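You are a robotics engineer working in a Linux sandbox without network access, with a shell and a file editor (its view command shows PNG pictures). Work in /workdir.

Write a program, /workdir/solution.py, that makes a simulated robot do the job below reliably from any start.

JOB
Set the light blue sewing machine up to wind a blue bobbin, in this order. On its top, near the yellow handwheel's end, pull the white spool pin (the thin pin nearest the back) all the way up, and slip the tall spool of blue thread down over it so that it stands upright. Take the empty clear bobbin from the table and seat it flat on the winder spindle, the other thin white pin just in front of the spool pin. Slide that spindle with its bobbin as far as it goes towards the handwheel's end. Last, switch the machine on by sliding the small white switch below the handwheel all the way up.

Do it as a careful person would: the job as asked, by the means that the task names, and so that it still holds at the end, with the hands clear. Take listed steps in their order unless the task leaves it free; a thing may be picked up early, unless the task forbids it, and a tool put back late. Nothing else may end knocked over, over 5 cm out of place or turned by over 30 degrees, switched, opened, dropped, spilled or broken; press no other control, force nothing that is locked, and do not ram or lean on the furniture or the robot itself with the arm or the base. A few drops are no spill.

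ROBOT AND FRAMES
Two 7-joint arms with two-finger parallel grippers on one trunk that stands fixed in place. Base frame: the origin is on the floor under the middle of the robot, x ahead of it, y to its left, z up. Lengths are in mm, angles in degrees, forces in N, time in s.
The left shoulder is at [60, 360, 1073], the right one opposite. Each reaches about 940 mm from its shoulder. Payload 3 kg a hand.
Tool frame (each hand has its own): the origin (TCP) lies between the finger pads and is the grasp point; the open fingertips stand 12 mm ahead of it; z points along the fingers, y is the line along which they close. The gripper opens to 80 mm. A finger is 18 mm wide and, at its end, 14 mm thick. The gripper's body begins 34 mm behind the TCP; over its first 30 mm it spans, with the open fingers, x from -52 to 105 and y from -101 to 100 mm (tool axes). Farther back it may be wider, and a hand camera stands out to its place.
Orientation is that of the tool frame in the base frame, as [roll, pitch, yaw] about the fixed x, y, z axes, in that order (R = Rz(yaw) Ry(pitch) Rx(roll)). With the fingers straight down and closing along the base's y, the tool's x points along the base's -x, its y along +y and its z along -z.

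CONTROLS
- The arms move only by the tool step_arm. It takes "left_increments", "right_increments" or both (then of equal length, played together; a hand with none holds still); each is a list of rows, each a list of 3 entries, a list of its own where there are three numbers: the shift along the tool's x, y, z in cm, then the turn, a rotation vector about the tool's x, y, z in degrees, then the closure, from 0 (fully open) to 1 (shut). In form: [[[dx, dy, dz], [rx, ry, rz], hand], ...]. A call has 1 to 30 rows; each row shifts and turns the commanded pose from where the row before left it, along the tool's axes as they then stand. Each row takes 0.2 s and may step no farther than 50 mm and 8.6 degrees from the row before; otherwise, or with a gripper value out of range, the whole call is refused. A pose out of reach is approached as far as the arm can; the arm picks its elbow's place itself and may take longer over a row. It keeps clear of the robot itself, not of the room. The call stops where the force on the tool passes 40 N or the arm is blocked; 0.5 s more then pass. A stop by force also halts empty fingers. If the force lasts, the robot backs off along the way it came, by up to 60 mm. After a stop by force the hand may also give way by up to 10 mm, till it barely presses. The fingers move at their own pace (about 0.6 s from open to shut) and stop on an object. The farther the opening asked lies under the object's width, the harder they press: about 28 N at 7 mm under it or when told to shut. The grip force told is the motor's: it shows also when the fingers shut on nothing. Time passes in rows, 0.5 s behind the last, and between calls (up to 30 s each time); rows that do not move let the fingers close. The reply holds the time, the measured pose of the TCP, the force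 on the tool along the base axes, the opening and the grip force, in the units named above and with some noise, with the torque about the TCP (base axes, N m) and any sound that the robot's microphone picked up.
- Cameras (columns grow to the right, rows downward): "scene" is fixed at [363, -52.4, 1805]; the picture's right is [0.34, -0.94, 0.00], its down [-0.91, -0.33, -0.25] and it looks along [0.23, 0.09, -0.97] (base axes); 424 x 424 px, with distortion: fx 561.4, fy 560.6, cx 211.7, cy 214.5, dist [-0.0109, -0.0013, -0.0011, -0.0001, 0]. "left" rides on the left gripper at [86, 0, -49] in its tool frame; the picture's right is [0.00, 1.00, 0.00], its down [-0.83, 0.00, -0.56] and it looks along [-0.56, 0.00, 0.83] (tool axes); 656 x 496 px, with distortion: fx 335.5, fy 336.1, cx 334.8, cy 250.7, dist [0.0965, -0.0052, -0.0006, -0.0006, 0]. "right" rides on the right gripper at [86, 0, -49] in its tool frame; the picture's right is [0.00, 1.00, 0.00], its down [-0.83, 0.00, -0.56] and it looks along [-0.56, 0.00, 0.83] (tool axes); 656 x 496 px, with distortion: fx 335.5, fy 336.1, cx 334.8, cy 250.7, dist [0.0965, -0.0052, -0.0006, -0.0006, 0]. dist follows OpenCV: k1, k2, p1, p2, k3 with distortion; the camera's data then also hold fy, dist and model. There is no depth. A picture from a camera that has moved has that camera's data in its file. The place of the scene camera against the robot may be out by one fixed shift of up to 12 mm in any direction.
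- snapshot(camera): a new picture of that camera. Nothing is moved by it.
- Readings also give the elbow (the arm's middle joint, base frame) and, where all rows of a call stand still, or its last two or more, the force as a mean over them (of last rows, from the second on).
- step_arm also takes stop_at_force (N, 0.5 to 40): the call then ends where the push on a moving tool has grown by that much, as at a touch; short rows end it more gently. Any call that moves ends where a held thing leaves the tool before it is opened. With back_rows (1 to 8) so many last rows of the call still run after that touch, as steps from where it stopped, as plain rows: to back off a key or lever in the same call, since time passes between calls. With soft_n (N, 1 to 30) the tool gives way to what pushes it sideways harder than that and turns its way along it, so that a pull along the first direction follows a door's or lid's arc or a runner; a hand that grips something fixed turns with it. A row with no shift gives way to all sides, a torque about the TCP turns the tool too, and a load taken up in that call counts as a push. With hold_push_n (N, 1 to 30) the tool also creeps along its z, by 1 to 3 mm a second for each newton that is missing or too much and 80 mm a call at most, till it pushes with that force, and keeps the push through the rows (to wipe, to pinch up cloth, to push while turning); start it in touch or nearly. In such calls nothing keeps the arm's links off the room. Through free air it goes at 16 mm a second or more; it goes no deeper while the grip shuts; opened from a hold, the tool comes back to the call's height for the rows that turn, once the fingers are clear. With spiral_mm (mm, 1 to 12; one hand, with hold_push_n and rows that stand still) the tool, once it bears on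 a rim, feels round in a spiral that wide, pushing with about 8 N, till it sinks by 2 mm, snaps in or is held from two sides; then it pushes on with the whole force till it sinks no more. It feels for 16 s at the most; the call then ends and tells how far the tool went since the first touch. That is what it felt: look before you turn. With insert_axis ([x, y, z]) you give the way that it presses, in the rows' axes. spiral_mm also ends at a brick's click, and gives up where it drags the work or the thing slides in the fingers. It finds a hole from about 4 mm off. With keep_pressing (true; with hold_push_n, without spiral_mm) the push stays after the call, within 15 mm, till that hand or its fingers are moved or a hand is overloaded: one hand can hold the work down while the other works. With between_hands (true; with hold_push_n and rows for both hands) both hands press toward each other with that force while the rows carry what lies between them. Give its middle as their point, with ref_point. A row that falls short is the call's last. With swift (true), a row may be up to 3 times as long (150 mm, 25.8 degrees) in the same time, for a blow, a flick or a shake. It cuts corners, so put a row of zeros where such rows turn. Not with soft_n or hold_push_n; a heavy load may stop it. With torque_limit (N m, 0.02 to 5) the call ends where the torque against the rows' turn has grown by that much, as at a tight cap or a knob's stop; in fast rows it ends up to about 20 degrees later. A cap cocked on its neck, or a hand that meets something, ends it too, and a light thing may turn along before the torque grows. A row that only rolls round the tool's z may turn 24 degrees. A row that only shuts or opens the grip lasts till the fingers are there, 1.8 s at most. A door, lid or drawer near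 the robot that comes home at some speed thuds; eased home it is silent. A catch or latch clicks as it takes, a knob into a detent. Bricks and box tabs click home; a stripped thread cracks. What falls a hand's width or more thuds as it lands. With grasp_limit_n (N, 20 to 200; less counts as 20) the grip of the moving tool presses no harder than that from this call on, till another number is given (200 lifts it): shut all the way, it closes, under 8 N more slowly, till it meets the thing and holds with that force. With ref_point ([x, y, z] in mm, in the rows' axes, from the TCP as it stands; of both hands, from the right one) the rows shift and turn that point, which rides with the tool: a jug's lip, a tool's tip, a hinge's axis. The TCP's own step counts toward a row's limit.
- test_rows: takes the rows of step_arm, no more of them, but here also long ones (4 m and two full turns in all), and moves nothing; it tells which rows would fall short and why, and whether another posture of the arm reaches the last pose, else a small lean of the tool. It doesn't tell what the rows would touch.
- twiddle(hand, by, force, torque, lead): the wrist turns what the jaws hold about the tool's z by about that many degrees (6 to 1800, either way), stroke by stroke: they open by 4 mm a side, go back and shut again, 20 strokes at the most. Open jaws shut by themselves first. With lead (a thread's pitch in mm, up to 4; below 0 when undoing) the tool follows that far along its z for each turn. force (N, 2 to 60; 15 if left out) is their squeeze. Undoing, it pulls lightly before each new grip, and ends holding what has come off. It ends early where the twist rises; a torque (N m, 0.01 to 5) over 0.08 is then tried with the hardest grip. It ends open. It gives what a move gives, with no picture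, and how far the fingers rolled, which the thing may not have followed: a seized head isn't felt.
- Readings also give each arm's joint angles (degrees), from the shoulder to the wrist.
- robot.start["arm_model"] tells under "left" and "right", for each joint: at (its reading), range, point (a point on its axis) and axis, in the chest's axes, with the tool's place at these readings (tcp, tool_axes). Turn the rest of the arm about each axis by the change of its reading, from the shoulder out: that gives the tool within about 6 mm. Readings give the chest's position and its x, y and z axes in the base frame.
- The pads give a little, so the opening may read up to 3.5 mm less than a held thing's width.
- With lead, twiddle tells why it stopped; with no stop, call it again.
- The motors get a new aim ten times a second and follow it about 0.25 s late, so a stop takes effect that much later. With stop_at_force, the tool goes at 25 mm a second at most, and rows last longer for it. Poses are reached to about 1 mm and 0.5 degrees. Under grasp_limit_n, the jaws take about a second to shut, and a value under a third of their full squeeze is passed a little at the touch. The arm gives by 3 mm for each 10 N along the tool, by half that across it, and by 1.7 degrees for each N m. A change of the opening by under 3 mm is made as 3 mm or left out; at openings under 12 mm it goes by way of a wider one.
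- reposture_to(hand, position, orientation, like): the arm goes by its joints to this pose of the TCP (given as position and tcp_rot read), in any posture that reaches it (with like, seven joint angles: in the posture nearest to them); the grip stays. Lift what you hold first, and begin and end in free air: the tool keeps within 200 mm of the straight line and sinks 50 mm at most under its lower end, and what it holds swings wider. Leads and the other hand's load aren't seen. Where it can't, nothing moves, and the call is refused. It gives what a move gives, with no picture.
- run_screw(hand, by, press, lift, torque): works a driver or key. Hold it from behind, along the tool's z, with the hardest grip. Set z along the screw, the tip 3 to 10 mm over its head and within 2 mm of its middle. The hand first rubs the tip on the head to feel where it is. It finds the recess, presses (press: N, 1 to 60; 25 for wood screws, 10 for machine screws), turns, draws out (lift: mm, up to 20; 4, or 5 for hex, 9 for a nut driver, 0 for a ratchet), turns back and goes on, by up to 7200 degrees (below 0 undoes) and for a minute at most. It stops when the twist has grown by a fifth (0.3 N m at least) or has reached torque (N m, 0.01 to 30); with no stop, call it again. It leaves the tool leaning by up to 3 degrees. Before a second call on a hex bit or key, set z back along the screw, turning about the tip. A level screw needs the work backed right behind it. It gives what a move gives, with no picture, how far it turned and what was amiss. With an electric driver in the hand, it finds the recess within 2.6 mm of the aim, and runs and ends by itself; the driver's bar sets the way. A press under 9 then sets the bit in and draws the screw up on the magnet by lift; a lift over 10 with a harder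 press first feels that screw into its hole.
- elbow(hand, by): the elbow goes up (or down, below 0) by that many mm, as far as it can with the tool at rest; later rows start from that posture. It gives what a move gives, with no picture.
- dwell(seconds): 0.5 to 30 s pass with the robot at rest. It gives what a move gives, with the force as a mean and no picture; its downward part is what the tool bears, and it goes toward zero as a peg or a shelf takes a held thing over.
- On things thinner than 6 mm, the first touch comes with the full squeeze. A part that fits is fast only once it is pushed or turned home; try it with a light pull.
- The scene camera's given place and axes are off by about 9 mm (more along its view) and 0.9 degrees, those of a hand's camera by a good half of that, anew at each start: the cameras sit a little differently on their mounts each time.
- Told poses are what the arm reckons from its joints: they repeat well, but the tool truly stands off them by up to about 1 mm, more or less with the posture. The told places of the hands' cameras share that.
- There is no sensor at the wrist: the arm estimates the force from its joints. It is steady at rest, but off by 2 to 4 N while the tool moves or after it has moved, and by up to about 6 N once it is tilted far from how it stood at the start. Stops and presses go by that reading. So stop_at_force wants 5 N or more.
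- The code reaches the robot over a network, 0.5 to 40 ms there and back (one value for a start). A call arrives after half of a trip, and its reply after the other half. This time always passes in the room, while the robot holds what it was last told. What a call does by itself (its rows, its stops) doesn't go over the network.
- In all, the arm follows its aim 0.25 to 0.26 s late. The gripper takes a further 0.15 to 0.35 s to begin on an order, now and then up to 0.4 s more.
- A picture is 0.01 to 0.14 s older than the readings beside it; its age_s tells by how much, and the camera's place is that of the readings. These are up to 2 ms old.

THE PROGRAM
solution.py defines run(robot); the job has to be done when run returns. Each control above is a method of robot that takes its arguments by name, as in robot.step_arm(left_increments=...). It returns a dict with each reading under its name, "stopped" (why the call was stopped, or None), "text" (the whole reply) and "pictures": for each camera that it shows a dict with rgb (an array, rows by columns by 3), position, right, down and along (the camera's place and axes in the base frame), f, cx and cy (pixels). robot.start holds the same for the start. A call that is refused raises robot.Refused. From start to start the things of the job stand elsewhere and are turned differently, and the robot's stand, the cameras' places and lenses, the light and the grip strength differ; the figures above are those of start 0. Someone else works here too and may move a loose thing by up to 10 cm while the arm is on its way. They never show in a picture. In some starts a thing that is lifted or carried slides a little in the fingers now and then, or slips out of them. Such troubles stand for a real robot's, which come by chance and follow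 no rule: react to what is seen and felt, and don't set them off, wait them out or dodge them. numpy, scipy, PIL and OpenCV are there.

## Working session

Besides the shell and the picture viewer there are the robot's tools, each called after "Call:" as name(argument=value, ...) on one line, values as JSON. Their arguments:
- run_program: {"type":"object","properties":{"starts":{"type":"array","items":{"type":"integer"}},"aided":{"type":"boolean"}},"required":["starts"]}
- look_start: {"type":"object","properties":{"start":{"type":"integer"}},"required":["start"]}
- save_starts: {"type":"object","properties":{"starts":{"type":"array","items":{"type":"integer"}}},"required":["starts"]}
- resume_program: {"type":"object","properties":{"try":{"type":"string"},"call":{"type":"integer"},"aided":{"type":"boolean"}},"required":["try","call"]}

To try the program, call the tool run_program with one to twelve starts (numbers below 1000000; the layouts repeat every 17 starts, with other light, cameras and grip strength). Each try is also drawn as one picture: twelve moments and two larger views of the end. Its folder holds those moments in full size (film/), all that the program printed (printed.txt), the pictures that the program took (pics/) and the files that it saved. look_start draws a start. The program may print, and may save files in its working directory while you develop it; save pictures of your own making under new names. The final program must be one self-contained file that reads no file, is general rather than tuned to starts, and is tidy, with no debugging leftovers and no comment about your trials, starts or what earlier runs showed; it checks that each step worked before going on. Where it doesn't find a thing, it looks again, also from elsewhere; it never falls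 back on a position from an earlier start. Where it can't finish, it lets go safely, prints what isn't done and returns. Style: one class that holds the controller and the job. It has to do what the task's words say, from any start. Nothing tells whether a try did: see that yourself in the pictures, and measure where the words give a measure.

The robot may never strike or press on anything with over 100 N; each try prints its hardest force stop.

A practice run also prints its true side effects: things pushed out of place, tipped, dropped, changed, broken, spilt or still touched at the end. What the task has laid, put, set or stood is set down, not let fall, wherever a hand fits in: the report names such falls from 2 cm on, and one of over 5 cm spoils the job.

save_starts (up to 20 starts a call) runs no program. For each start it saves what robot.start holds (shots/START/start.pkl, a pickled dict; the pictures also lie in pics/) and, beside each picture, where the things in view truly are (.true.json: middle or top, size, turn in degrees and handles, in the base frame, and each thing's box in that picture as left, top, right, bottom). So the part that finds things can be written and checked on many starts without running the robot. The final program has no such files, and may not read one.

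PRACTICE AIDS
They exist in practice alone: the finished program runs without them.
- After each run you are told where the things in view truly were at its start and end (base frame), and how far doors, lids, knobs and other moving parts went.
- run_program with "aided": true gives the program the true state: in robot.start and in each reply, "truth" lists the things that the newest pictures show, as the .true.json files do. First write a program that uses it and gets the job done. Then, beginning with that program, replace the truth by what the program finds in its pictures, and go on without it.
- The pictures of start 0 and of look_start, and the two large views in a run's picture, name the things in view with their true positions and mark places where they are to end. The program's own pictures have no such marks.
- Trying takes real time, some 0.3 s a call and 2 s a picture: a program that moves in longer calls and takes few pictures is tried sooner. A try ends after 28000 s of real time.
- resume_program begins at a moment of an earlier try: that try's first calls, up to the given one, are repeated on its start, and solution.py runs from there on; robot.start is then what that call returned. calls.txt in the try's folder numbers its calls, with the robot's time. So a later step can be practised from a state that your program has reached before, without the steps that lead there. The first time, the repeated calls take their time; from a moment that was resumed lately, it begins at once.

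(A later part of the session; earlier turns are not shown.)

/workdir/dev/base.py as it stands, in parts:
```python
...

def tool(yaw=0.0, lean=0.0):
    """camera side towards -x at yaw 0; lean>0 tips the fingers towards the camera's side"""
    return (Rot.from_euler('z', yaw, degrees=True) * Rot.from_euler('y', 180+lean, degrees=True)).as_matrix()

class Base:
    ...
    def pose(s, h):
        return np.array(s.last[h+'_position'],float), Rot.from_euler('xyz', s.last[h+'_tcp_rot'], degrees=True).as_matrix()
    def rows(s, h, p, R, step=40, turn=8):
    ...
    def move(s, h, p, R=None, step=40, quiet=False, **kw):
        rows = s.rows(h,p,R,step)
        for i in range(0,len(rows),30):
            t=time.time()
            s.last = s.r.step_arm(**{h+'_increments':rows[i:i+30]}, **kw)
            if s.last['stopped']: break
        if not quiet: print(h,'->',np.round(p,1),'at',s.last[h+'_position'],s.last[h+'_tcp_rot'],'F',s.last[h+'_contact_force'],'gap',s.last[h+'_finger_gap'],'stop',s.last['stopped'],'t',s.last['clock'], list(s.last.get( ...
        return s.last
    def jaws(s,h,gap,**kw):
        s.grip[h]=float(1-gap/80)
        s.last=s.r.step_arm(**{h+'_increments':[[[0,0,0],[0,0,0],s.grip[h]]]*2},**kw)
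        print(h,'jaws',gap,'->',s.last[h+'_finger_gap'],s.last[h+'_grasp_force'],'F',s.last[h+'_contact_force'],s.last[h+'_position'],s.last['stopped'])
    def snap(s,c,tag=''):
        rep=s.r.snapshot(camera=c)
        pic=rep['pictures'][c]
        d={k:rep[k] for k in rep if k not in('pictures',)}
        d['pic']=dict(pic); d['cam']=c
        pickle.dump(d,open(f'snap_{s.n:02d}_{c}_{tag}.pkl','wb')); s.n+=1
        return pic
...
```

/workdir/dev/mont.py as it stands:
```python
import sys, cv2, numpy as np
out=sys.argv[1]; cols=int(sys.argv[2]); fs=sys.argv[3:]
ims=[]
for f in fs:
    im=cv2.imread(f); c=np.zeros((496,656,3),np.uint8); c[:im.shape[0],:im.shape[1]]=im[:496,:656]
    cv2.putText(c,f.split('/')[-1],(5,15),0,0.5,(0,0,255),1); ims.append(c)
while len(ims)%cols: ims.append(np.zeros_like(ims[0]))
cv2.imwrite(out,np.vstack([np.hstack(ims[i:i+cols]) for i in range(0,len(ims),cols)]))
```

View /workdir/dev/a.png

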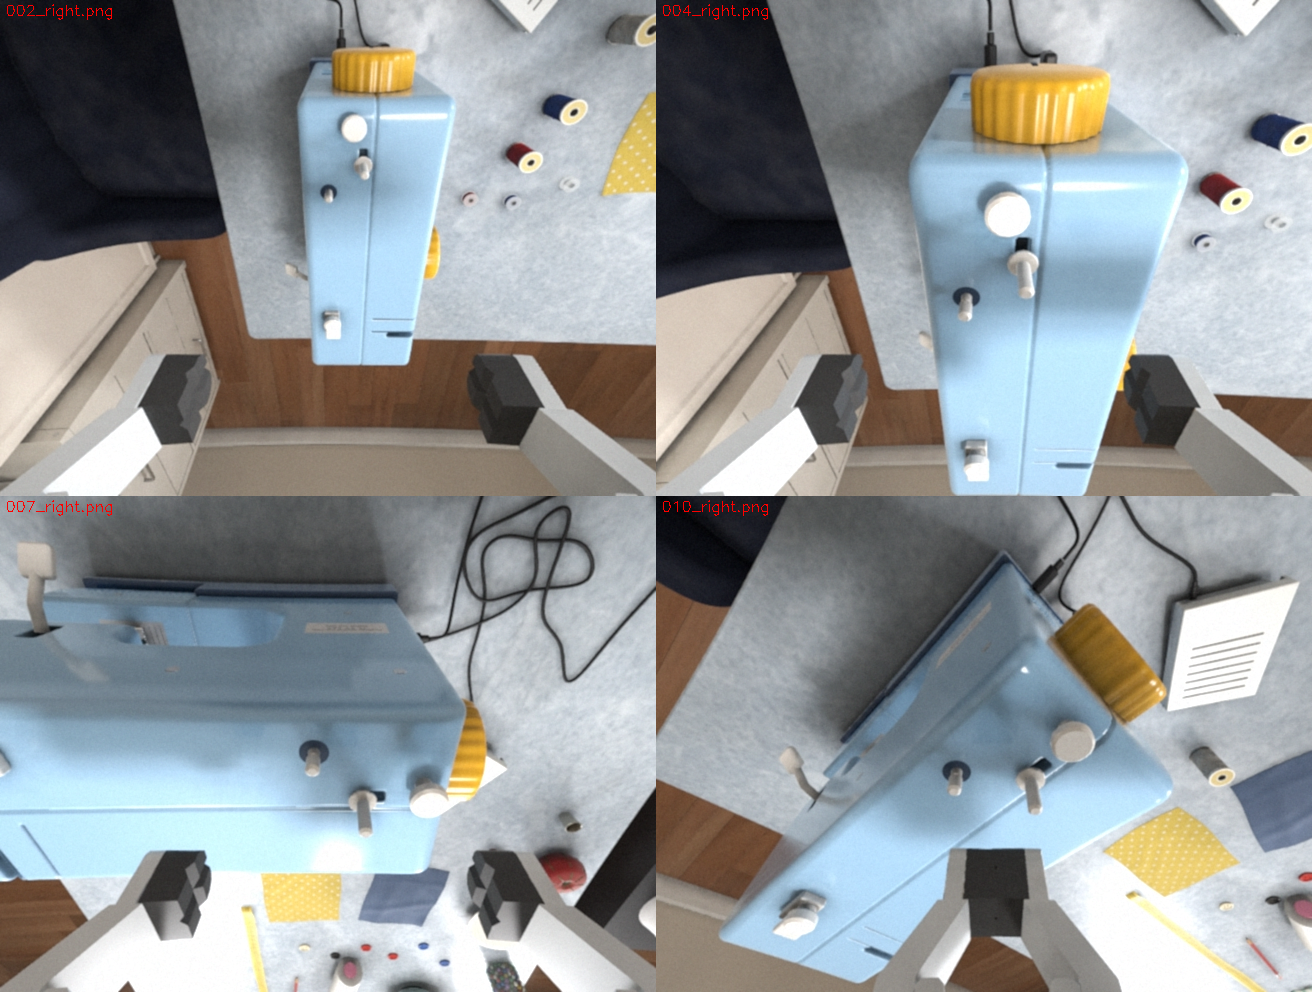

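View /workdir/dev/b.png

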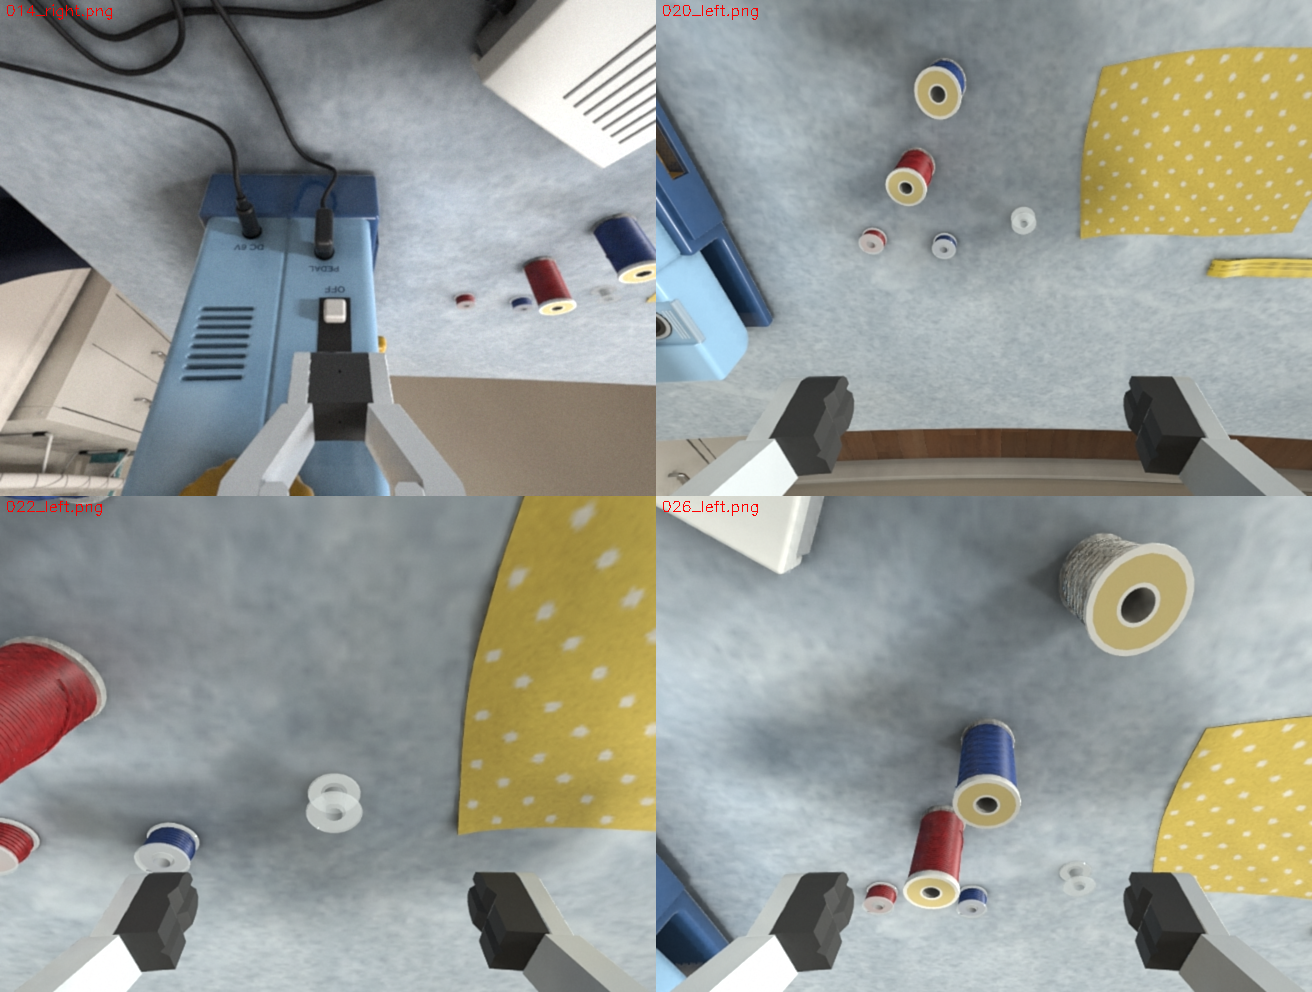

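```bash
cd /workdir; cat > dev/e2.py <<'EOF'
def run(robot):
    b=Base(robot)
    # left camera looks at right gripper from the side
    b.move('right',[500,-120,1150],tool(0))
    b.move('left',[500,150,1130],tool(-90,-50)); b.snap('left')
    b.move('right',[500,-120,1150],tool(90)); b.snap('left')
    b.move('right',[500,-120,1150],tool(45)); b.jaws('right',0); b.snap('left')
    b.move('right',[500,-120,1150],tool(-90)); b.snap('left')
    b.move('right',[450,-300,1160],tool(0))
    # machine from its front
    b.move('left',[640,20,1030],tool(-90,-45)); b.snap('left')
    b.move('left',[540,60,1000],tool(-90,-30)); b.snap('left')
    b.move('left',[540,60,900],tool(-70,-30)); b.snap('left')
    b.move('left',[540,160,1100],tool(0,0))
    for tilt in (0,5,10,15,20,30):
      for tgt in ([650,-217,1068],[700,-167,1068],[700,-217,1068],[680,-144,1015],[680,-194,1015]):
        yaw=np.degrees(np.arctan2(tgt[1]-360,tgt[0]-60))
        rep=robot.test_rows(left_increments=b.rows('left',tgt,tool(yaw,-tilt)))
        print(tilt,tgt,{k:v for k,v in rep.items() if k in('text',)})
    print(rep.keys())
EOF
cat dev/base.py dev/e2.py > solution.py
```

```text
(no output)
```

Call:
run_program(starts=[0])

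```text
start 0: the program ran to its end; ended at 25 s after 48 calls; force stops 0; side effects: spool pin was not taken as far as it goes; power switch was not taken as far as it goes; picture: runs/003_start0/film.png
truly, at the start (base frame, mm): spool pin middle [650.0, -117.0, 978.0], slid to -0.0 (shut 0.0, open 32.0); thread spool middle [645.0, 151.0, 772.0], turned 108.0 degrees; spool pin seat top [650.0, -117.0, 986.0], turned -180.0 degrees; empty bobbin middle [745.0, 207.0, 756.0], turned 53.0 degrees; winder spindle seat top [630.0, -94.0, 990.0], turned -180.0 degrees; power switch middle [587.0, -59.0, 853.0], slid to -0.0 (shut 0.0, open 10.0); winder spindle middle [630.0, -94.0, 995.0], turned to -0.0 degrees (shut 0.0, open 360.0); handwheel middle [580.0, -87.0, 940.0], turned to -0.0 degrees (shut 0.0, open 360.0); stitch dial middle [726.0, -30.0, 947.0], turned to 40.0 degrees (shut 0.0, open 280.0); sewing machine middle [727.0, -87.0, 875.0], turned -180.0 degrees; power plug middle [580.0, -107.0, 802.0], turned -90.0 degrees; pedal plug middle [582.0, -65.0, 809.0], turned -90.0 degrees; reverse lever middle [645.0, -37.0, 851.0], slid to -0.0 (shut 0.0, open 12.0); tension dial middle [783.0, -46.0, 954.0], turned to 80.0 degrees (shut 0.0, open 160.0); presser foot lever middle [799.0, -159.0, 885.0], turned to -0.0 degrees (shut 0.0, open 55.0); thread spool middle [575.0, 190.0, 772.0], turned 180.0 degrees
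truly, at the end (base frame, mm): spool pin middle [650.0, -117.0, 978.0], slid to -0.0 (shut 0.0, open 32.0); thread spool middle [645.0, 151.0, 772.0], turned 108.0 degrees; spool pin seat top [650.0, -117.0, 986.0], turned -180.0 degrees; empty bobbin middle [745.0, 207.0, 756.0], turned 53.0 degrees; winder spindle seat top [630.0, -94.0, 990.0], turned -180.0 degrees; power switch middle [587.0, -59.0, 853.0], slid to -0.0 (shut 0.0, open 10.0); winder spindle middle [630.0, -94.0, 995.0], turned to -0.0 degrees (shut 0.0, open 360.0); handwheel middle [580.0, -87.0, 940.0], turned to -0.0 degrees (shut 0.0, open 360.0); stitch dial middle [726.0, -30.0, 947.0], turned to 40.0 degrees (shut 0.0, open 280.0); thread spool middle [575.0, 190.0, 772.0], turned 180.0 degrees; reverse lever middle [645.0, -37.0, 851.0], slid to -0.0 (shut 0.0, open 12.0); pedal tread middle [509.0, 67.0, 772.0], turned to -0.0 degrees (shut 0.0, open 7.0); foot pedal middle [506.0, 63.0, 761.0], turned 147.0 degrees; thread spool middle [700.0, 125.0, 772.0], turned -180.0 degrees; pedal plug middle [582.0, -65.0, 809.0], turned -90.0 degrees; sewing machine middle [727.0, -87.0, 875.0], turned -180.0 degrees
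truly, parts that move: spool pin slides from 0 (shut) to 32 (open) mm: -0 at the start, -0 to -0 on the way, -0 at the end; power switch slides from 0 (shut) to 10 (open) mm: -0 at the start, -0 to -0 on the way, -0 at the end; winder spindle turns from 0 (shut) to 360 (open) degrees: -0 at the start, -0 to -0 on the way, -0 at the end; handwheel turns from 0 (shut) to 360 (open) degrees: -0 at the start, -0 to -0 on the way, -0 at the end; stitch dial turns from 0 (shut) to 280 (open) degrees: 40 at the start, 40 to 40 on the way, 40 at the end; reverse lever slides from 0 (shut) to 12 (open) mm: -0 at the start, -0 to -0 on the way, -0 at the end; tension dial turns from 0 (shut) to 160 (open) degrees: 80 at the start, 80 to 80 on the way, 80 at the end; presser foot lever turns from 0 (shut) to 55 (open) degrees: -0 at the start, -0 to -0 on the way, -0 at the end
 clear posture reaches the last pose from here)'}
5 [680, -144, 1015] {'text': 'every row is in reach'}
5 [680, -194, 1015] {'text': 'left hand would fall short: row 10 (row 10: the arm is stretched; short by 26.0 mm and 3.0 degrees; no clear posture reaches the last pose from here; it does with the tool turned by [-20.0, -22.0, 0.0] degrees about the base axes)'}
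10 [650, -217, 1068] {'text': 'left hand would fall short: row 10 (row 10: the arm is stretched; short by 10.0 mm and 1.0 degrees; no clear posture reaches the last pose from here; it does with the tool turned by [-21.0, -21.0, 0.0] degrees about the base axes)'}
10 [700, -167, 1068] {'text': 'left hand would fall short: row 10 (row 10: the arm is stretched; short by 14.0 mm and 1.0 degrees; no clear posture reaches the last pose from here; it does with the tool turned by [3.0, -30.0, 4.0] degrees about the base axes)'}
10 [700, -217, 1068] {'text': 'left hand would fall short: row 10, 11 (row 10: the arm is stretched; short by 19.0 mm and 2.0 degrees; no clear posture reaches the last pose from here)'}
10 [680, -144, 1015] {'text': 'every row is in reach'}
10 [680, -194, 1015] {'text': 'every row is in reach'}
15 [650, -217, 1068] {'text': 'every row is in reach'}
15 [700, -167, 1068] {'text': 'every row is in reach'}
15 [700, -217, 1068] {'text': 'left hand would fall short: row 11 (row 11: the arm is stretched; short by 33.0 mm and 4.0 degrees; no clear posture reaches the last pose from here; it does with the tool turned by [-20.0, -22.0, 0.0] degrees about the base axes)'}
15 [680, -144, 1015] {'text': 'every row is in reach'}
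15 [680, -194, 1015] {'text': 'every row is in reach'}
20 [650, -217, 1068] {'text': 'every row is in reach'}
20 [700, -167, 1068] {'text': 'every row is in reach'}
20 [700, -217, 1068] {'text': 'left hand would fall short: row 11 (row 11: the arm is stretched; short by 9.0 mm and 1.0 degrees; no clear posture reaches the last pose from here; it does with the tool turned by [-20.0, -22.0, 0.0] degrees about the base axes)'}
20 [680, -144, 1015] {'text': 'every row is in reach'}
20 [680, -194, 1015] {'text': 'every row is in reach'}
30 [650, -217, 1068] {'text': 'every row is in reach'}
30 [700, -167, 1068] {'text': 'every row is in reach'}
30 [700, -217, 1068] {'text': 'every row is in reach'}
30 [680, -144, 1015] {'text': 'every row is in reach'}
30 [680, -194, 1015] {'text': 'every row is in reach'}
dict_keys(['stopped', 'text', 'every row is in reach', 'pictures'])
```

```bash
cd /workdir; P=runs/003_start0/pics; ls $P | grep png | tr '\n' ' '; F=($(ls $P/*left.png | tail -n +2)); python3 dev/mont.py dev/a.png 2 ${F[0]} ${F[1]} ${F[2]} ${F[3]};  python3 dev/mont.py dev/b.png 2 ${F[4]} ${F[5]} ${F[6]}; grep -E "^(0|5) " runs/003_start0/printed.txt | cut -c1-140
```

```text
000_left.png 000_right.png 000_scene.png 003_left.png 006_left.png 009_left.png 012_left.png 015_left.png 018_left.png 020_left.png 0 [650, -217, 1068] {'text': 'left hand would fall short: row 9, 10 (row 9: the arm is stretched; short by 16.0 mm and 2.0 degrees; no clear
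0 [700, -167, 1068] {'text': 'left hand would fall short: row 9, 10 (row 9: the arm is stretched; short by 21.0 mm and 2.0 degrees; no clear
0 [700, -217, 1068] {'text': 'left hand would fall short: row 9, 10, 11 (row 9: the arm is stretched; short by 21.0 mm and 2.0 degrees; no c
0 [680, -144, 1015] {'text': 'left hand would fall short: row 9 (row 9: the arm is stretched; short by 9.0 mm and 1.0 degrees; no clear post
0 [680, -194, 1015] {'text': 'left hand would fall short: row 9, 10 (row 9: the arm is stretched; short by 9.0 mm and 1.0 degrees; no clear 
5 [650, -217, 1068] {'text': 'left hand would fall short: row 10 (row 10: the arm is stretched; short by 34.0 mm and 4.0 degrees; no clear p
5 [700, -167, 1068] {'text': 'left hand would fall short: row 10 (row 10: the arm is stretched; short by 37.0 mm and 4.0 degrees; no clear p
5 [700, -217, 1068] {'text': 'left hand would fall short: row 10, 11 (row 10: the arm is stretched; short by 39.0 mm and 4.0 degrees; no cle
5 [680, -144, 1015] {'text': 'every row is in reach'}
5 [680, -194, 1015] {'text': 'left hand would fall short: row 10 (row 10: the arm is stretched; short by 26.0 mm and 3.0 degrees; no clear p
```

View /workdir/dev/a.png

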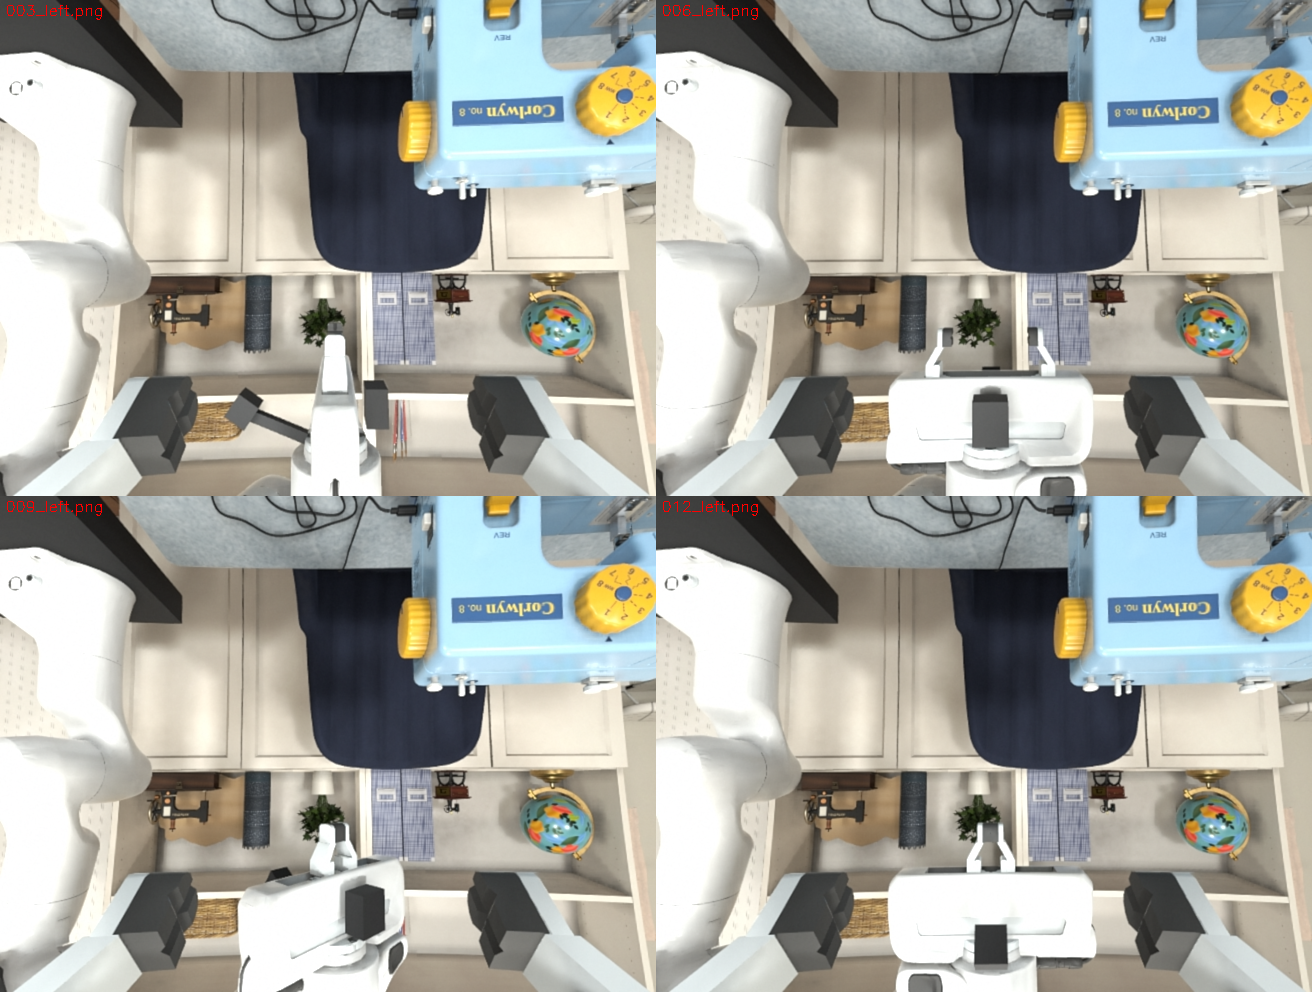

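View /workdir/dev/b.png

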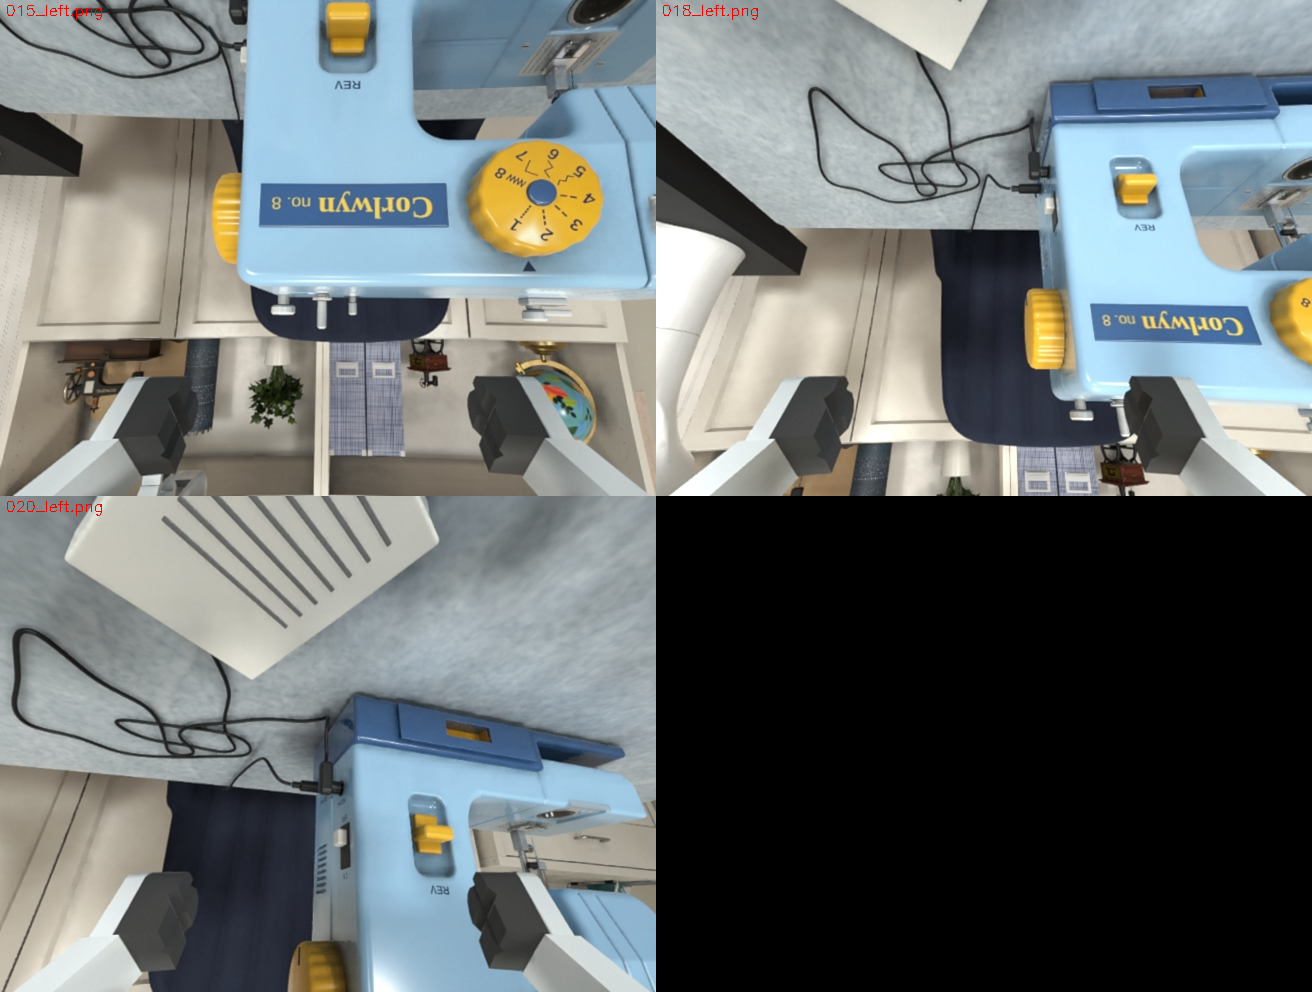

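```bash
cd /workdir; cat > dev/zoom.py <<'EOF'
import sys, cv2, numpy as np
# zoom.py out cols size  file,cx,cy,half ...
out=sys.argv[1]; cols=int(sys.argv[2]); S=int(sys.argv[3]); ims=[]
for a in sys.argv[4:]:
    f,cx,cy,h=a.split(','); cx,cy,h=int(cx),int(cy),int(h)
    im=cv2.copyMakeBorder(cv2.imread(f),300,300,300,300,cv2.BORDER_CONSTANT)
    c=cv2.resize(im[cy+300-h:cy+300+h,cx+300-h:cx+300+h],(S,S),interpolation=cv2.INTER_CUBIC)
    cv2.putText(c,f.split('/')[-1]+f' {cx-h},{cy-h} x{S/2/h:.2f}',(5,15),0,0.45,(0,0,255),1); ims.append(c)
while len(ims)%cols: ims.append(np.zeros_like(ims[0]))
cv2.imwrite(out,np.vstack([np.hstack(ims[i:i+cols]) for i in range(0,len(ims),cols)]))
EOF
A=runs/002_start0/pics; B=runs/003_start0/pics
python3 dev/zoom.py dev/a.png 3 420 $A/004_right.png,345,255,70 $B/015_left.png,315,305,52 $A/022_left.png,335,305,42 $A/022_left.png,500,420,60 $A/010_right.png,340,400,70 $A/014_right.png,335,315,42
```

```text
(no output)
```

View /workdir/dev/a.png

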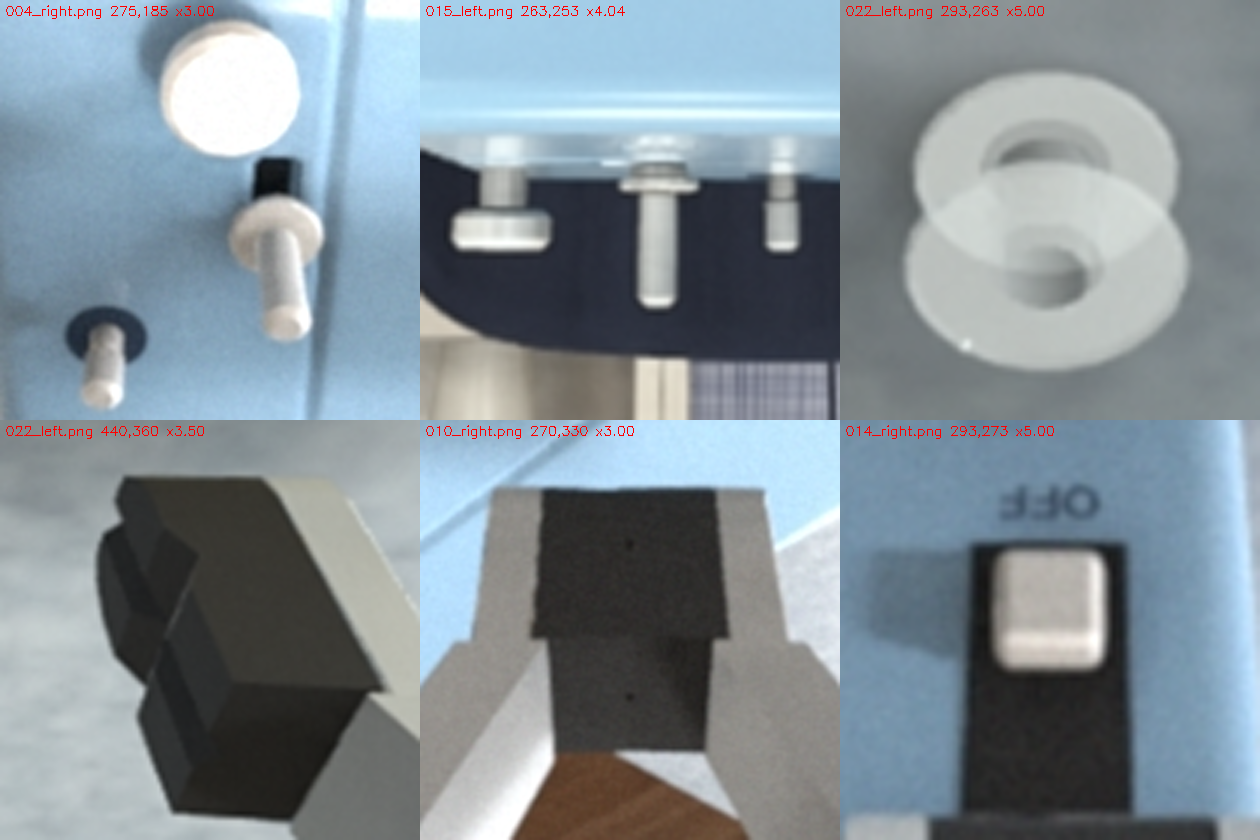

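```bash
cd /workdir; sed -i 's/def tool(yaw=0.0, lean=0.0):/def tool(yaw=0.0, tilt=0.0):/; s/180+lean/180-tilt/' dev/base.py
cat >> dev/base.py <<'EOF'
    def settle(s,h,p,R=None,tol=0.3):
        s.move(h,p,R,quiet=True)
        for i in range(3):
            e=np.array(p)-s.pose(h)[0]
            if np.linalg.norm(e)<tol: break
            s.move(h,p,R,quiet=True)
        print(h,'settle',np.round(p,1),s.last[h+'_position'],s.last[h+'_tcp_rot'],'F',s.last[h+'_contact_force'],'n',i,'q',s.last[h+'_joint angles'])
    def show(s,*names):
        T=s.last.get('truth',[])
        print('   truth',[{k:t[k] for k in t if k in('name','centre','now','tilt')} for t in T if t['name'] in names])
EOF
cat > dev/e3.py <<'EOF'
def run(robot):
    b=Base(robot); A=np.array
    pin=A([650,-117,0.]); sp=A([630,-94,0.]); Z=A([0,0,1.])
    R=tool(-20)
    b.grip['right']=1-20/80
    b.move('right',pin+1060*Z,R); b.settle('right',pin+1020*Z,R); b.snap('right')
    b.settle('right',pin+1000*Z,R); b.snap('right')
    b.jaws('right',0); b.snap('right')
    for z in (1008,1016,1024,1030,1032,1034,1036,1038):
        b.move('right',pin+z*Z,R,step=4,stop_at_force=12)
        if b.last['stopped']: break
    print(b.last['text'][-400:])
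    b.snap('right'); b.jaws('right',20); b.move('right',pin+1070*Z,R); b.snap('right')
    b.move('right',[450,-330,1160],tool(0))
    # spool
    s=A([645,151,0.]); R=tool(0,20)
    b.grip['left']=1-50/80
    b.move('left',s+860*Z,R); b.snap('left'); b.settle('left',s+787*Z,R); b.snap('left')
    b.jaws('left',0); b.snap('left')
    b.move('left',s+850*Z,R); b.snap('left')
    b.move('left',s+1090*Z,R); R=tool(-30,20)
    b.move('left',pin+1090*Z,R);  b.snap('left'); b.settle('left',pin+1072*Z,R); b.snap('left')
    b.move('left',pin+1058*Z,R,step=3,stop_at_force=6); b.snap('left')
    b.move('left',pin+1018*Z,R,step=5,stop_at_force=6); b.snap('left')
    b.jaws('left',45); b.move('left',pin+1090*Z,R); b.snap('left')
    # bobbin
    s=A([745,207,0.]); R=tool(30,10)
    b.move('left',[700,150,1090],R)
    b.move('left',s+800*Z,R); b.snap('left'); b.settle('left',s+772*Z,R); b.snap('left')
    b.move('left',s+758*Z,R,step=2,stop_at_force=5)
    b.move('left',b.pose('left')[0]+1*Z,R)
    b.jaws('left',0); b.snap('left')
    b.move('left',s+830*Z,R); b.snap('left')
    b.move('left',s+1070*Z,R); R=tool(-12,10)
    b.move('left',sp+1070*Z,R);  b.snap('left'); b.settle('left',sp+1024*Z,R); b.snap('left')
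    b.move('left',sp+1002*Z,R,step=2,stop_at_force=6); b.snap('left')
EOF
cat dev/base.py dev/e3.py > solution.py
```

```text
(no output)
```

Call:
run_program(starts=[0], aided=true)

```text
start 0: the program ran to its end; ended at 63 s after 72 calls; force stops 0; side effects: spool blue tipped; bobbin empty is still touched; power switch was not taken as far as it goes; picture: runs/004_start0/film.png
truly, at the start (base frame, mm): spool pin middle [650.0, -117.0, 978.0], slid to -0.0 (shut 0.0, open 32.0); thread spool middle [645.0, 151.0, 772.0], turned 108.0 degrees; spool pin seat top [650.0, -117.0, 986.0], turned -180.0 degrees; empty bobbin middle [745.0, 207.0, 756.0], turned 53.0 degrees; winder spindle seat top [630.0, -94.0, 990.0], turned -180.0 degrees; power switch middle [587.0, -59.0, 853.0], slid to -0.0 (shut 0.0, open 10.0); winder spindle middle [630.0, -94.0, 995.0], turned to -0.0 degrees (shut 0.0, open 360.0); handwheel middle [580.0, -87.0, 940.0], turned to -0.0 degrees (shut 0.0, open 360.0); stitch dial middle [726.0, -30.0, 947.0], turned to 40.0 degrees (shut 0.0, open 280.0); sewing machine middle [727.0, -87.0, 875.0], turned -180.0 degrees; power plug middle [580.0, -107.0, 802.0], turned -90.0 degrees; pedal plug middle [582.0, -65.0, 809.0], turned -90.0 degrees; reverse lever middle [645.0, -37.0, 851.0], slid to -0.0 (shut 0.0, open 12.0); tension dial middle [783.0, -46.0, 954.0], turned to 80.0 degrees (shut 0.0, open 160.0); presser foot lever middle [799.0, -159.0, 885.0], turned to -0.0 degrees (shut 0.0, open 55.0); thread spool middle [575.0, 190.0, 772.0], turned 180.0 degrees
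truly, at the end (base frame, mm): spool pin middle [646.0, -125.0, 978.0], slid to -0.0 (shut 0.0, open 32.0); thread spool middle [661.0, -86.0, 998.0], turned 156.0 degrees; spool pin seat top [646.0, -125.0, 986.0], turned -179.0 degrees; empty bobbin middle [630.0, -94.0, 1013.0], turned 10.0 degrees; winder spindle seat top [625.0, -102.0, 990.0], turned -179.0 degrees; bobbin winder middle [625.0, -102.0, 987.0], slid to 0.0 (shut 0.0, open 6.0); power switch middle [582.0, -68.0, 853.0], slid to -0.0 (shut 0.0, open 10.0); winder spindle middle [625.0, -102.0, 995.0], turned to -0.1 degrees (shut 0.0, open 360.0); handwheel middle [575.0, -96.0, 940.0], turned to -0.0 degrees (shut 0.0, open 360.0); stitch dial middle [720.0, -37.0, 947.0], turned to 40.0 degrees (shut 0.0, open 280.0); sewing machine middle [722.0, -93.0, 875.0], turned -179.0 degrees; tension dial middle [777.0, -51.0, 954.0], turned to 80.0 degrees (shut 0.0, open 160.0); pedal plug middle [576.0, -74.0, 809.0], turned -89.0 degrees; presser foot lever middle [796.0, -164.0, 885.0], turned to -0.0 degrees (shut 0.0, open 55.0); power plug middle [575.0, -116.0, 802.0], turned -89.0 degrees; presser foot middle [795.0, -117.0, 843.0], slid to -0.0 (shut 0.0, open 8.0)
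truly, parts that move: spool pin slides from 0 (shut) to 32 (open) mm: -0 at the start, -0 to 32 on the way, -0 at the end; power switch slides from 0 (shut) to 10 (open) mm: -0 at the start, -0 to -0 on the way, -0 at the end; winder spindle turns from 0 (shut) to 360 (open) degrees: -0 at the start, -0.1 to -0 on the way, -0.1 at the end; handwheel turns from 0 (shut) to 360 (open) degrees: -0 at the start, -0 to -0 on the way, -0 at the end; stitch dial turns from 0 (shut) to 280 (open) degrees: 40 at the start, 40 to 40 on the way, 40 at the end; reverse lever slides from 0 (shut) to 12 (open) mm: -0 at the start, -0 to -0 on the way, -0 at the end; tension dial turns from 0 (shut) to 160 (open) degrees: 80 at the start, 80 to 80 on the way, 80 at the end; presser foot lever turns from 0 (shut) to 55 (open) degrees: -0 at the start, -0 to -0 on the way, -0 at the end
17. 1090.] at [650.2, -117.1, 1091.0] [179.8, 20.3, 150.0] F [-1.0, 1.2, -0.3] gap 24.3 stop None t 33.6 []
left settle [ 650. -117. 1072.] [650.0, -117.2, 1071.9] [179.9, 20.2, 150.0] F [0.4, 1.2, 1.0] n 2 q [26.6, 28.8, 16.1, 85.3, -15.0, 47.7, 17.7]
left -> [ 650. -117. 1058.] at [649.7, -116.6, 1057.8] [-180.0, 19.5, 150.0] F [0.2, -0.4, 2.0] gap 24.3 stop None t 37.4 []
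left -> [ 650. -117. 1018.] at [649.8, -116.2, 1035.8] [-180.0, 19.7, 150.1] F [-0.3, 1.6, 2.7] gap 24.3 stop stopped in row 6 (left hand): the force on the tool changed by as much as was asked; the commanded pose now lies on the row's line, as far along as the tool got t 39.2 []
left jaws 45 -> 45.4 0.1 F [-0.8, 1.9, 1.6] [649.8, -116.2, 1035.8] None
left -> [ 650. -117. 1090.] at [650.4, -117.2, 1090.3] [180.0, 20.3, 150.1] F [-0.7, 1.3, 0.5] gap 45.4 stop None t 41.5 []
left -> [ 700  150 1090] at [700.6, 149.2, 1090.2] [-179.9, 9.9, -150.1] F [-2.0, -0.4, -0.4] gap 45.4 stop None t 43.6 []
left -> [745. 207. 800.] at [745.0, 208.0, 799.6] [180.0, 9.9, -150.3] F [-0.3, -0.5, 1.2] gap 45.4 stop None t 45.8 []
left settle [745. 207. 772.] [745.3, 207.2, 772.0] [-179.6, 10.1, -150.2] F [-0.5, 0.3, 1.2] n 2 q [14.5, 48.2, -1.6, 94.6, -10.9, 30.0, 52.5]
left -> [745. 207. 758.] at [745.6, 206.7, 763.8] [179.9, 10.1, -149.8] F [-0.2, 1.2, 0.8] gap 45.4 stop stopped in row 8 (left hand): the force on the tool changed by as much as was asked; the commanded pose now lies on the row's line, as far along as the tool got t 51.1 []
left -> [745.6 206.7 764.8] at [745.6, 206.8, 764.7] [179.9, 9.8, -150.1] F [0.1, 1.6, 0.5] gap 45.4 stop None t 51.8 []
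left jaws 0 -> 19.4 27.8 F [0.0, 2.0, 0.3] [745.5, 206.5, 764.4] None
left -> [745. 207. 830.] at [744.3, 207.8, 829.8] [-180.0, 10.0, -150.2] F [-0.8, 1.4, 0.2] gap 19.4 stop None t 54.8 []
left -> [ 745.  207. 1070.] at [744.3, 207.6, 1070.9] [-180.0, 10.1, -149.7] F [0.4, 1.9, -0.5] gap 19.4 stop None t 56.7 []
left -> [ 630.  -94. 1070.] at [630.3, -93.6, 1070.4] [-179.9, 10.1, 168.0] F [0.2, 1.6, 1.0] gap 19.4 stop None t 59.0 []
left settle [ 630.  -94. 1024.] [630.2, -94.0, 1023.8] [179.9, 9.9, 168.0] F [-0.9, -0.1, 0.8] n 2 q [29.9, 30.3, 12.0, 85.6, -13.0, 56.5, 34.3]
left -> [ 630.  -94. 1002.] at [630.2, -94.0, 1021.3] [179.8, 9.9, 168.0] F [0.3, 0.7, 1.5] gap 19.4 stop stopped in row 5 (left hand): the force on the tool changed by as much as was asked; the commanded pose now lies on the row's line, as far along as the tool got t 63.0 []
```

```bash
cd /workdir; head -c 5200 runs/004_start0/printed.txt | cut -c1-200; P=runs/004_start0/pics;  ls $P | grep png | tr '\n' ' '; cat > dev/mont2.py <<'EOF'
import sys, cv2, numpy as np, glob
# mont2.py out run cols w  [first last]
out,run,cols,w=sys.argv[1],sys.argv[2],int(sys.argv[3]),int(sys.argv[4])
fs=sorted(glob.glob(run+'/pics/*.png'))[3:]
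if len(sys.argv)>5: fs=fs[int(sys.argv[5]):int(sys.argv[6])]
h=w*496//656; ims=[]
for f in fs:
    im=cv2.imread(f); c=np.zeros((496,656,3),np.uint8); c[:im.shape[0],:im.shape[1]]=im[:496,:656]
    c=cv2.resize(c,(w,h),interpolation=cv2.INTER_AREA)
    cv2.putText(c,f.split('/')[-1][:-4],(3,12),0,0.45,(0,0,255),1); ims.append(c)
while len(ims)%cols: ims.append(np.zeros_like(ims[0]))
cv2.imwrite(out,np.vstack([np.hstack(ims[i:i+cols]) for i in range(0,len(ims),cols)]))
EOF
python3 dev/mont2.py dev/a.png runs/004_start0 4 328
```

```text
right -> [ 650. -117. 1060.] at [649.8, -117.6, 1060.4] [-179.9, 0.2, 160.2] F [-0.5, 1.1, 0.8] gap 20.0 stop None t 2.7 []
right settle [ 650. -117. 1020.] [650.7, -117.0, 1019.9] [179.9, 0.0, 159.9] F [2.3, 1.5, 2.5] n 2 q [11.0, 18.5, 12.6, 101.9, -4.5, 60.0, 45.3]
right settle [ 650. -117. 1000.] [650.1, -117.2, 1000.1] [179.9, -0.1, 159.9] F [-0.3, -0.2, 3.4] n 2 q [11.1, 19.6, 12.4, 103.4, -4.7, 57.5, 45.5]
right jaws 0 -> 4.1 28.6 F [1.2, 1.3, 3.2] [650.2, -116.8, 1000.2] None
right -> [ 650. -117. 1008.] at [649.9, -117.0, 1008.4] [-180.0, 0.0, 159.9] F [5.4, 2.6, 1.3] gap 4.1 stop None t 11.2 []
right -> [ 650. -117. 1016.] at [650.0, -116.9, 1015.2] [-180.0, 0.0, 159.9] F [4.8, 2.6, 0.0] gap 4.1 stop None t 12.1 []
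right -> [ 650. -117. 1024.] at [650.0, -116.9, 1024.2] [179.9, 0.0, 160.4] F [5.2, 2.6, -0.2] gap 4.3 stop None t 13.2 []
right -> [ 650. -117. 1030.] at [649.9, -116.9, 1030.0] [-180.0, 0.0, 160.0] F [4.6, 3.5, -0.1] gap 4.1 stop None t 14.2 []
right -> [ 650. -117. 1032.] at [650.0, -117.1, 1032.0] [179.9, 0.0, 160.0] F [4.2, 4.4, -0.6] gap 4.1 stop None t 14.9 []
right -> [ 650. -117. 1034.] at [650.0, -116.9, 1032.0] [-180.0, 0.0, 160.0] F [1.7, 2.5, -4.1] gap 4.1 stop None t 15.6 []
right -> [ 650. -117. 1036.] at [650.0, -116.9, 1032.0] [-180.0, -0.2, 160.0] F [3.7, 3.8, -10.9] gap 4.1 stop None t 16.6 []
right -> [ 650. -117. 1038.] at [649.7, -118.2, 1036.0] [-179.7, -0.3, 160.0] F [3.2, 0.6, -18.4] gap 4.1 stop None t 17.5 []
t_contact_force: [3.2, 0.6, -18.4]
right_wrist_torque: [-0.02, 0.19, -0.06]
right_finger_gap: 4.1
right_grasp_force: 28.1
right_joint angles: [11.1, 17.6, 12.5, 100.6, -4.3, 62.6, 45.1]
right_elbow: [226.0, -309.0, 1350.0]
right joints allow a turn about the tool's z of: [70.0, -280.0]
chest position: [0.6, -0.0, 1073.0]
chest axes: [[1.0, 0.0, -0.0005], [0.0, 1.0, 0.0001], [0.0005, -0.0001, 1.0]]
right jaws 20 -> 20.2 0.1 F [-0.1, 0.5, 1.5] [648.6, -118.6, 1036.1] None
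right -> [ 650. -117. 1070.] at [650.6, -116.2, 1078.0] [-179.9, 0.3, 160.1] F [-0.2, 2.3, 0.7] gap 20.2 stop None t 20.3 []
right -> [ 450 -330 1160] at [448.2, -329.3, 1158.3] [179.4, 0.1, 179.5] F [1.8, 1.6, 2.6] gap 20.2 stop None t 22.5 []
left -> [645. 151. 860.] at [644.1, 151.7, 861.2] [179.7, 20.0, -180.0] F [-1.0, 1.3, 1.5] gap 50.0 stop None t 24.8 []
left settle [645. 151. 787.] [645.1, 151.1, 787.2] [-179.7, 20.0, -180.0] F [-0.3, 1.7, 1.0] n 2 q [22.9, 36.1, -6.0, 120.6, -29.7, 5.0, 47.8]
left jaws 0 -> 24.3 28.1 F [-0.4, 2.0, 1.1] [645.2, 151.1, 787.3] None
left -> [645. 151. 850.] at [644.4, 150.7, 849.8] [179.8, 20.0, 179.9] F [-0.6, 0.9, 1.2] gap 24.3 stop None t 29.7 []
left -> [ 645.  151. 1090.] at [645.0, 151.7, 1089.8] [179.9, 19.9, 179.9] F [-0.1, 0.2, -0.5] gap 24.3 stop None t 31.7 []
left -> [ 650. -117. 1090.] at [650.2, -117.1, 1091.0] [179.8, 20.3, 150.0] F [-1.0, 1.2, -0.3] gap 24.3 stop None t 33.6 []
left settle [ 650. -117. 1072.] [650.0, -117.2, 1071.9] [179.9, 20.2, 150.0] F [0.4, 1.2, 1.0] n 2 q [26.6, 28.8, 16.1, 85.3, -15.0, 47.7, 17.7]
left -> [ 650. -117. 1058.] at [649.7, -116.6, 1057.8] [-180.0, 19.5, 150.0] F [0.2, -0.4, 2.0] gap 24.3 stop None t 37.4 []
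left -> [ 650. -117. 1018.] at [649.8, -116.2, 1035.8] [-180.0, 19.7, 150.1] F [-0.3, 1.6, 2.7] gap 24.3 stop stopped in row 6 (left hand): the force on the tool changed by as much as was asked; the c
left jaws 45 -> 45.4 0.1 F [-0.8, 1.9, 1.6] [649.8, -116.2, 1035.8] None
left -> [ 650. -117. 1090.] at [650.4, -117.2, 1090.3] [180.0, 20.3, 150.1] F [-0.7, 1.3, 0.5] gap 45.4 stop None t 41.5 []
left -> [ 700  150 1090] at [700.6, 149.2, 1090.2] [-179.9, 9.9, -150.1] F [-2.0, -0.4, -0.4] gap 45.4 stop None t 43.6 []
left -> [745. 207. 800.] at [745.0, 208.0, 799.6] [180.0, 9.9, -150.3] F [-0.3, -0.5, 1.2] gap 45.4 stop None t 45.8 []
left settle [745. 207. 772.] [745.3, 207.2, 772.0] [-179.6, 10.1, -150.2] F [-0.5, 0.3, 1.2] n 2 q [14.5, 48.2, -1.6, 94.6, -10.9, 30.0, 52.5]
left -> [745. 207. 758.] at [745.6, 206.7, 763.8] [179.9, 10.1, -149.8] F [-0.2, 1.2, 0.8] gap 45.4 stop stopped in row 8 (left hand): the force on the tool changed by as much as was asked; the comman
left -> [745.6 206.7 764.8] at [745.6, 206.8, 764.7] [179.9, 9.8, -150.1] F [0.1, 1.6, 0.5] gap 45.4 stop None t 51.8 []
left jaws 0 -> 19.4 27.8 F [0.0, 2.0, 0.3] [745.5, 206.5, 764.4] None
left -> [745. 207. 830.] at [744.3, 207.8, 829.8] [-180.0, 10.0, -150.2] F [-0.8, 1.4, 0.2] gap 19.4 stop None t 54.8 []
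left -> [ 745.  207. 1070.] at [744.3, 207.6, 1070.9] [-180.0, 10.1, -149.7] F [0.4, 1.9, -0.5] gap 19.4 stop None t 56.7 []
left -> [ 630.  -94. 1070.] at [630.3, -93.6, 1070.4] [-179.9, 10.1, 168.0] F [0.2, 1.6, 1.0] gap 19.4 stop None t 59.0 []
left settle [ 630.  -94. 1024.] [630.2, -94.0, 1023.8] [179.9, 9.9, 168.0] F [-0.9, -0.1, 0.8] n 2 q [29.9, 30.3, 12.0, 85.6, -13.0, 56.5, 34.3]
left -> [ 630.  -94. 1002.] at [630.2, -94.0, 1021.3] [179.8, 9.9, 168.0] F [0.3, 0.7, 1.5] gap 19.4 stop stopped in row 5 (left hand): the force on the tool changed by as much as wa
000_left.png 000_right.png 000_scene.png 007_right.png 011_right.png 014_right.png 024_right.png 027_right.png 031_left.png 035_left.png 038_left.png 040_left.png 044_left.png 048_left.png 050_left.png 053_left.png 056_left.png 060_left.png 065_left.png 070_left.png 072_left.png 076_left.png 080_left.png 083_left.png 
```

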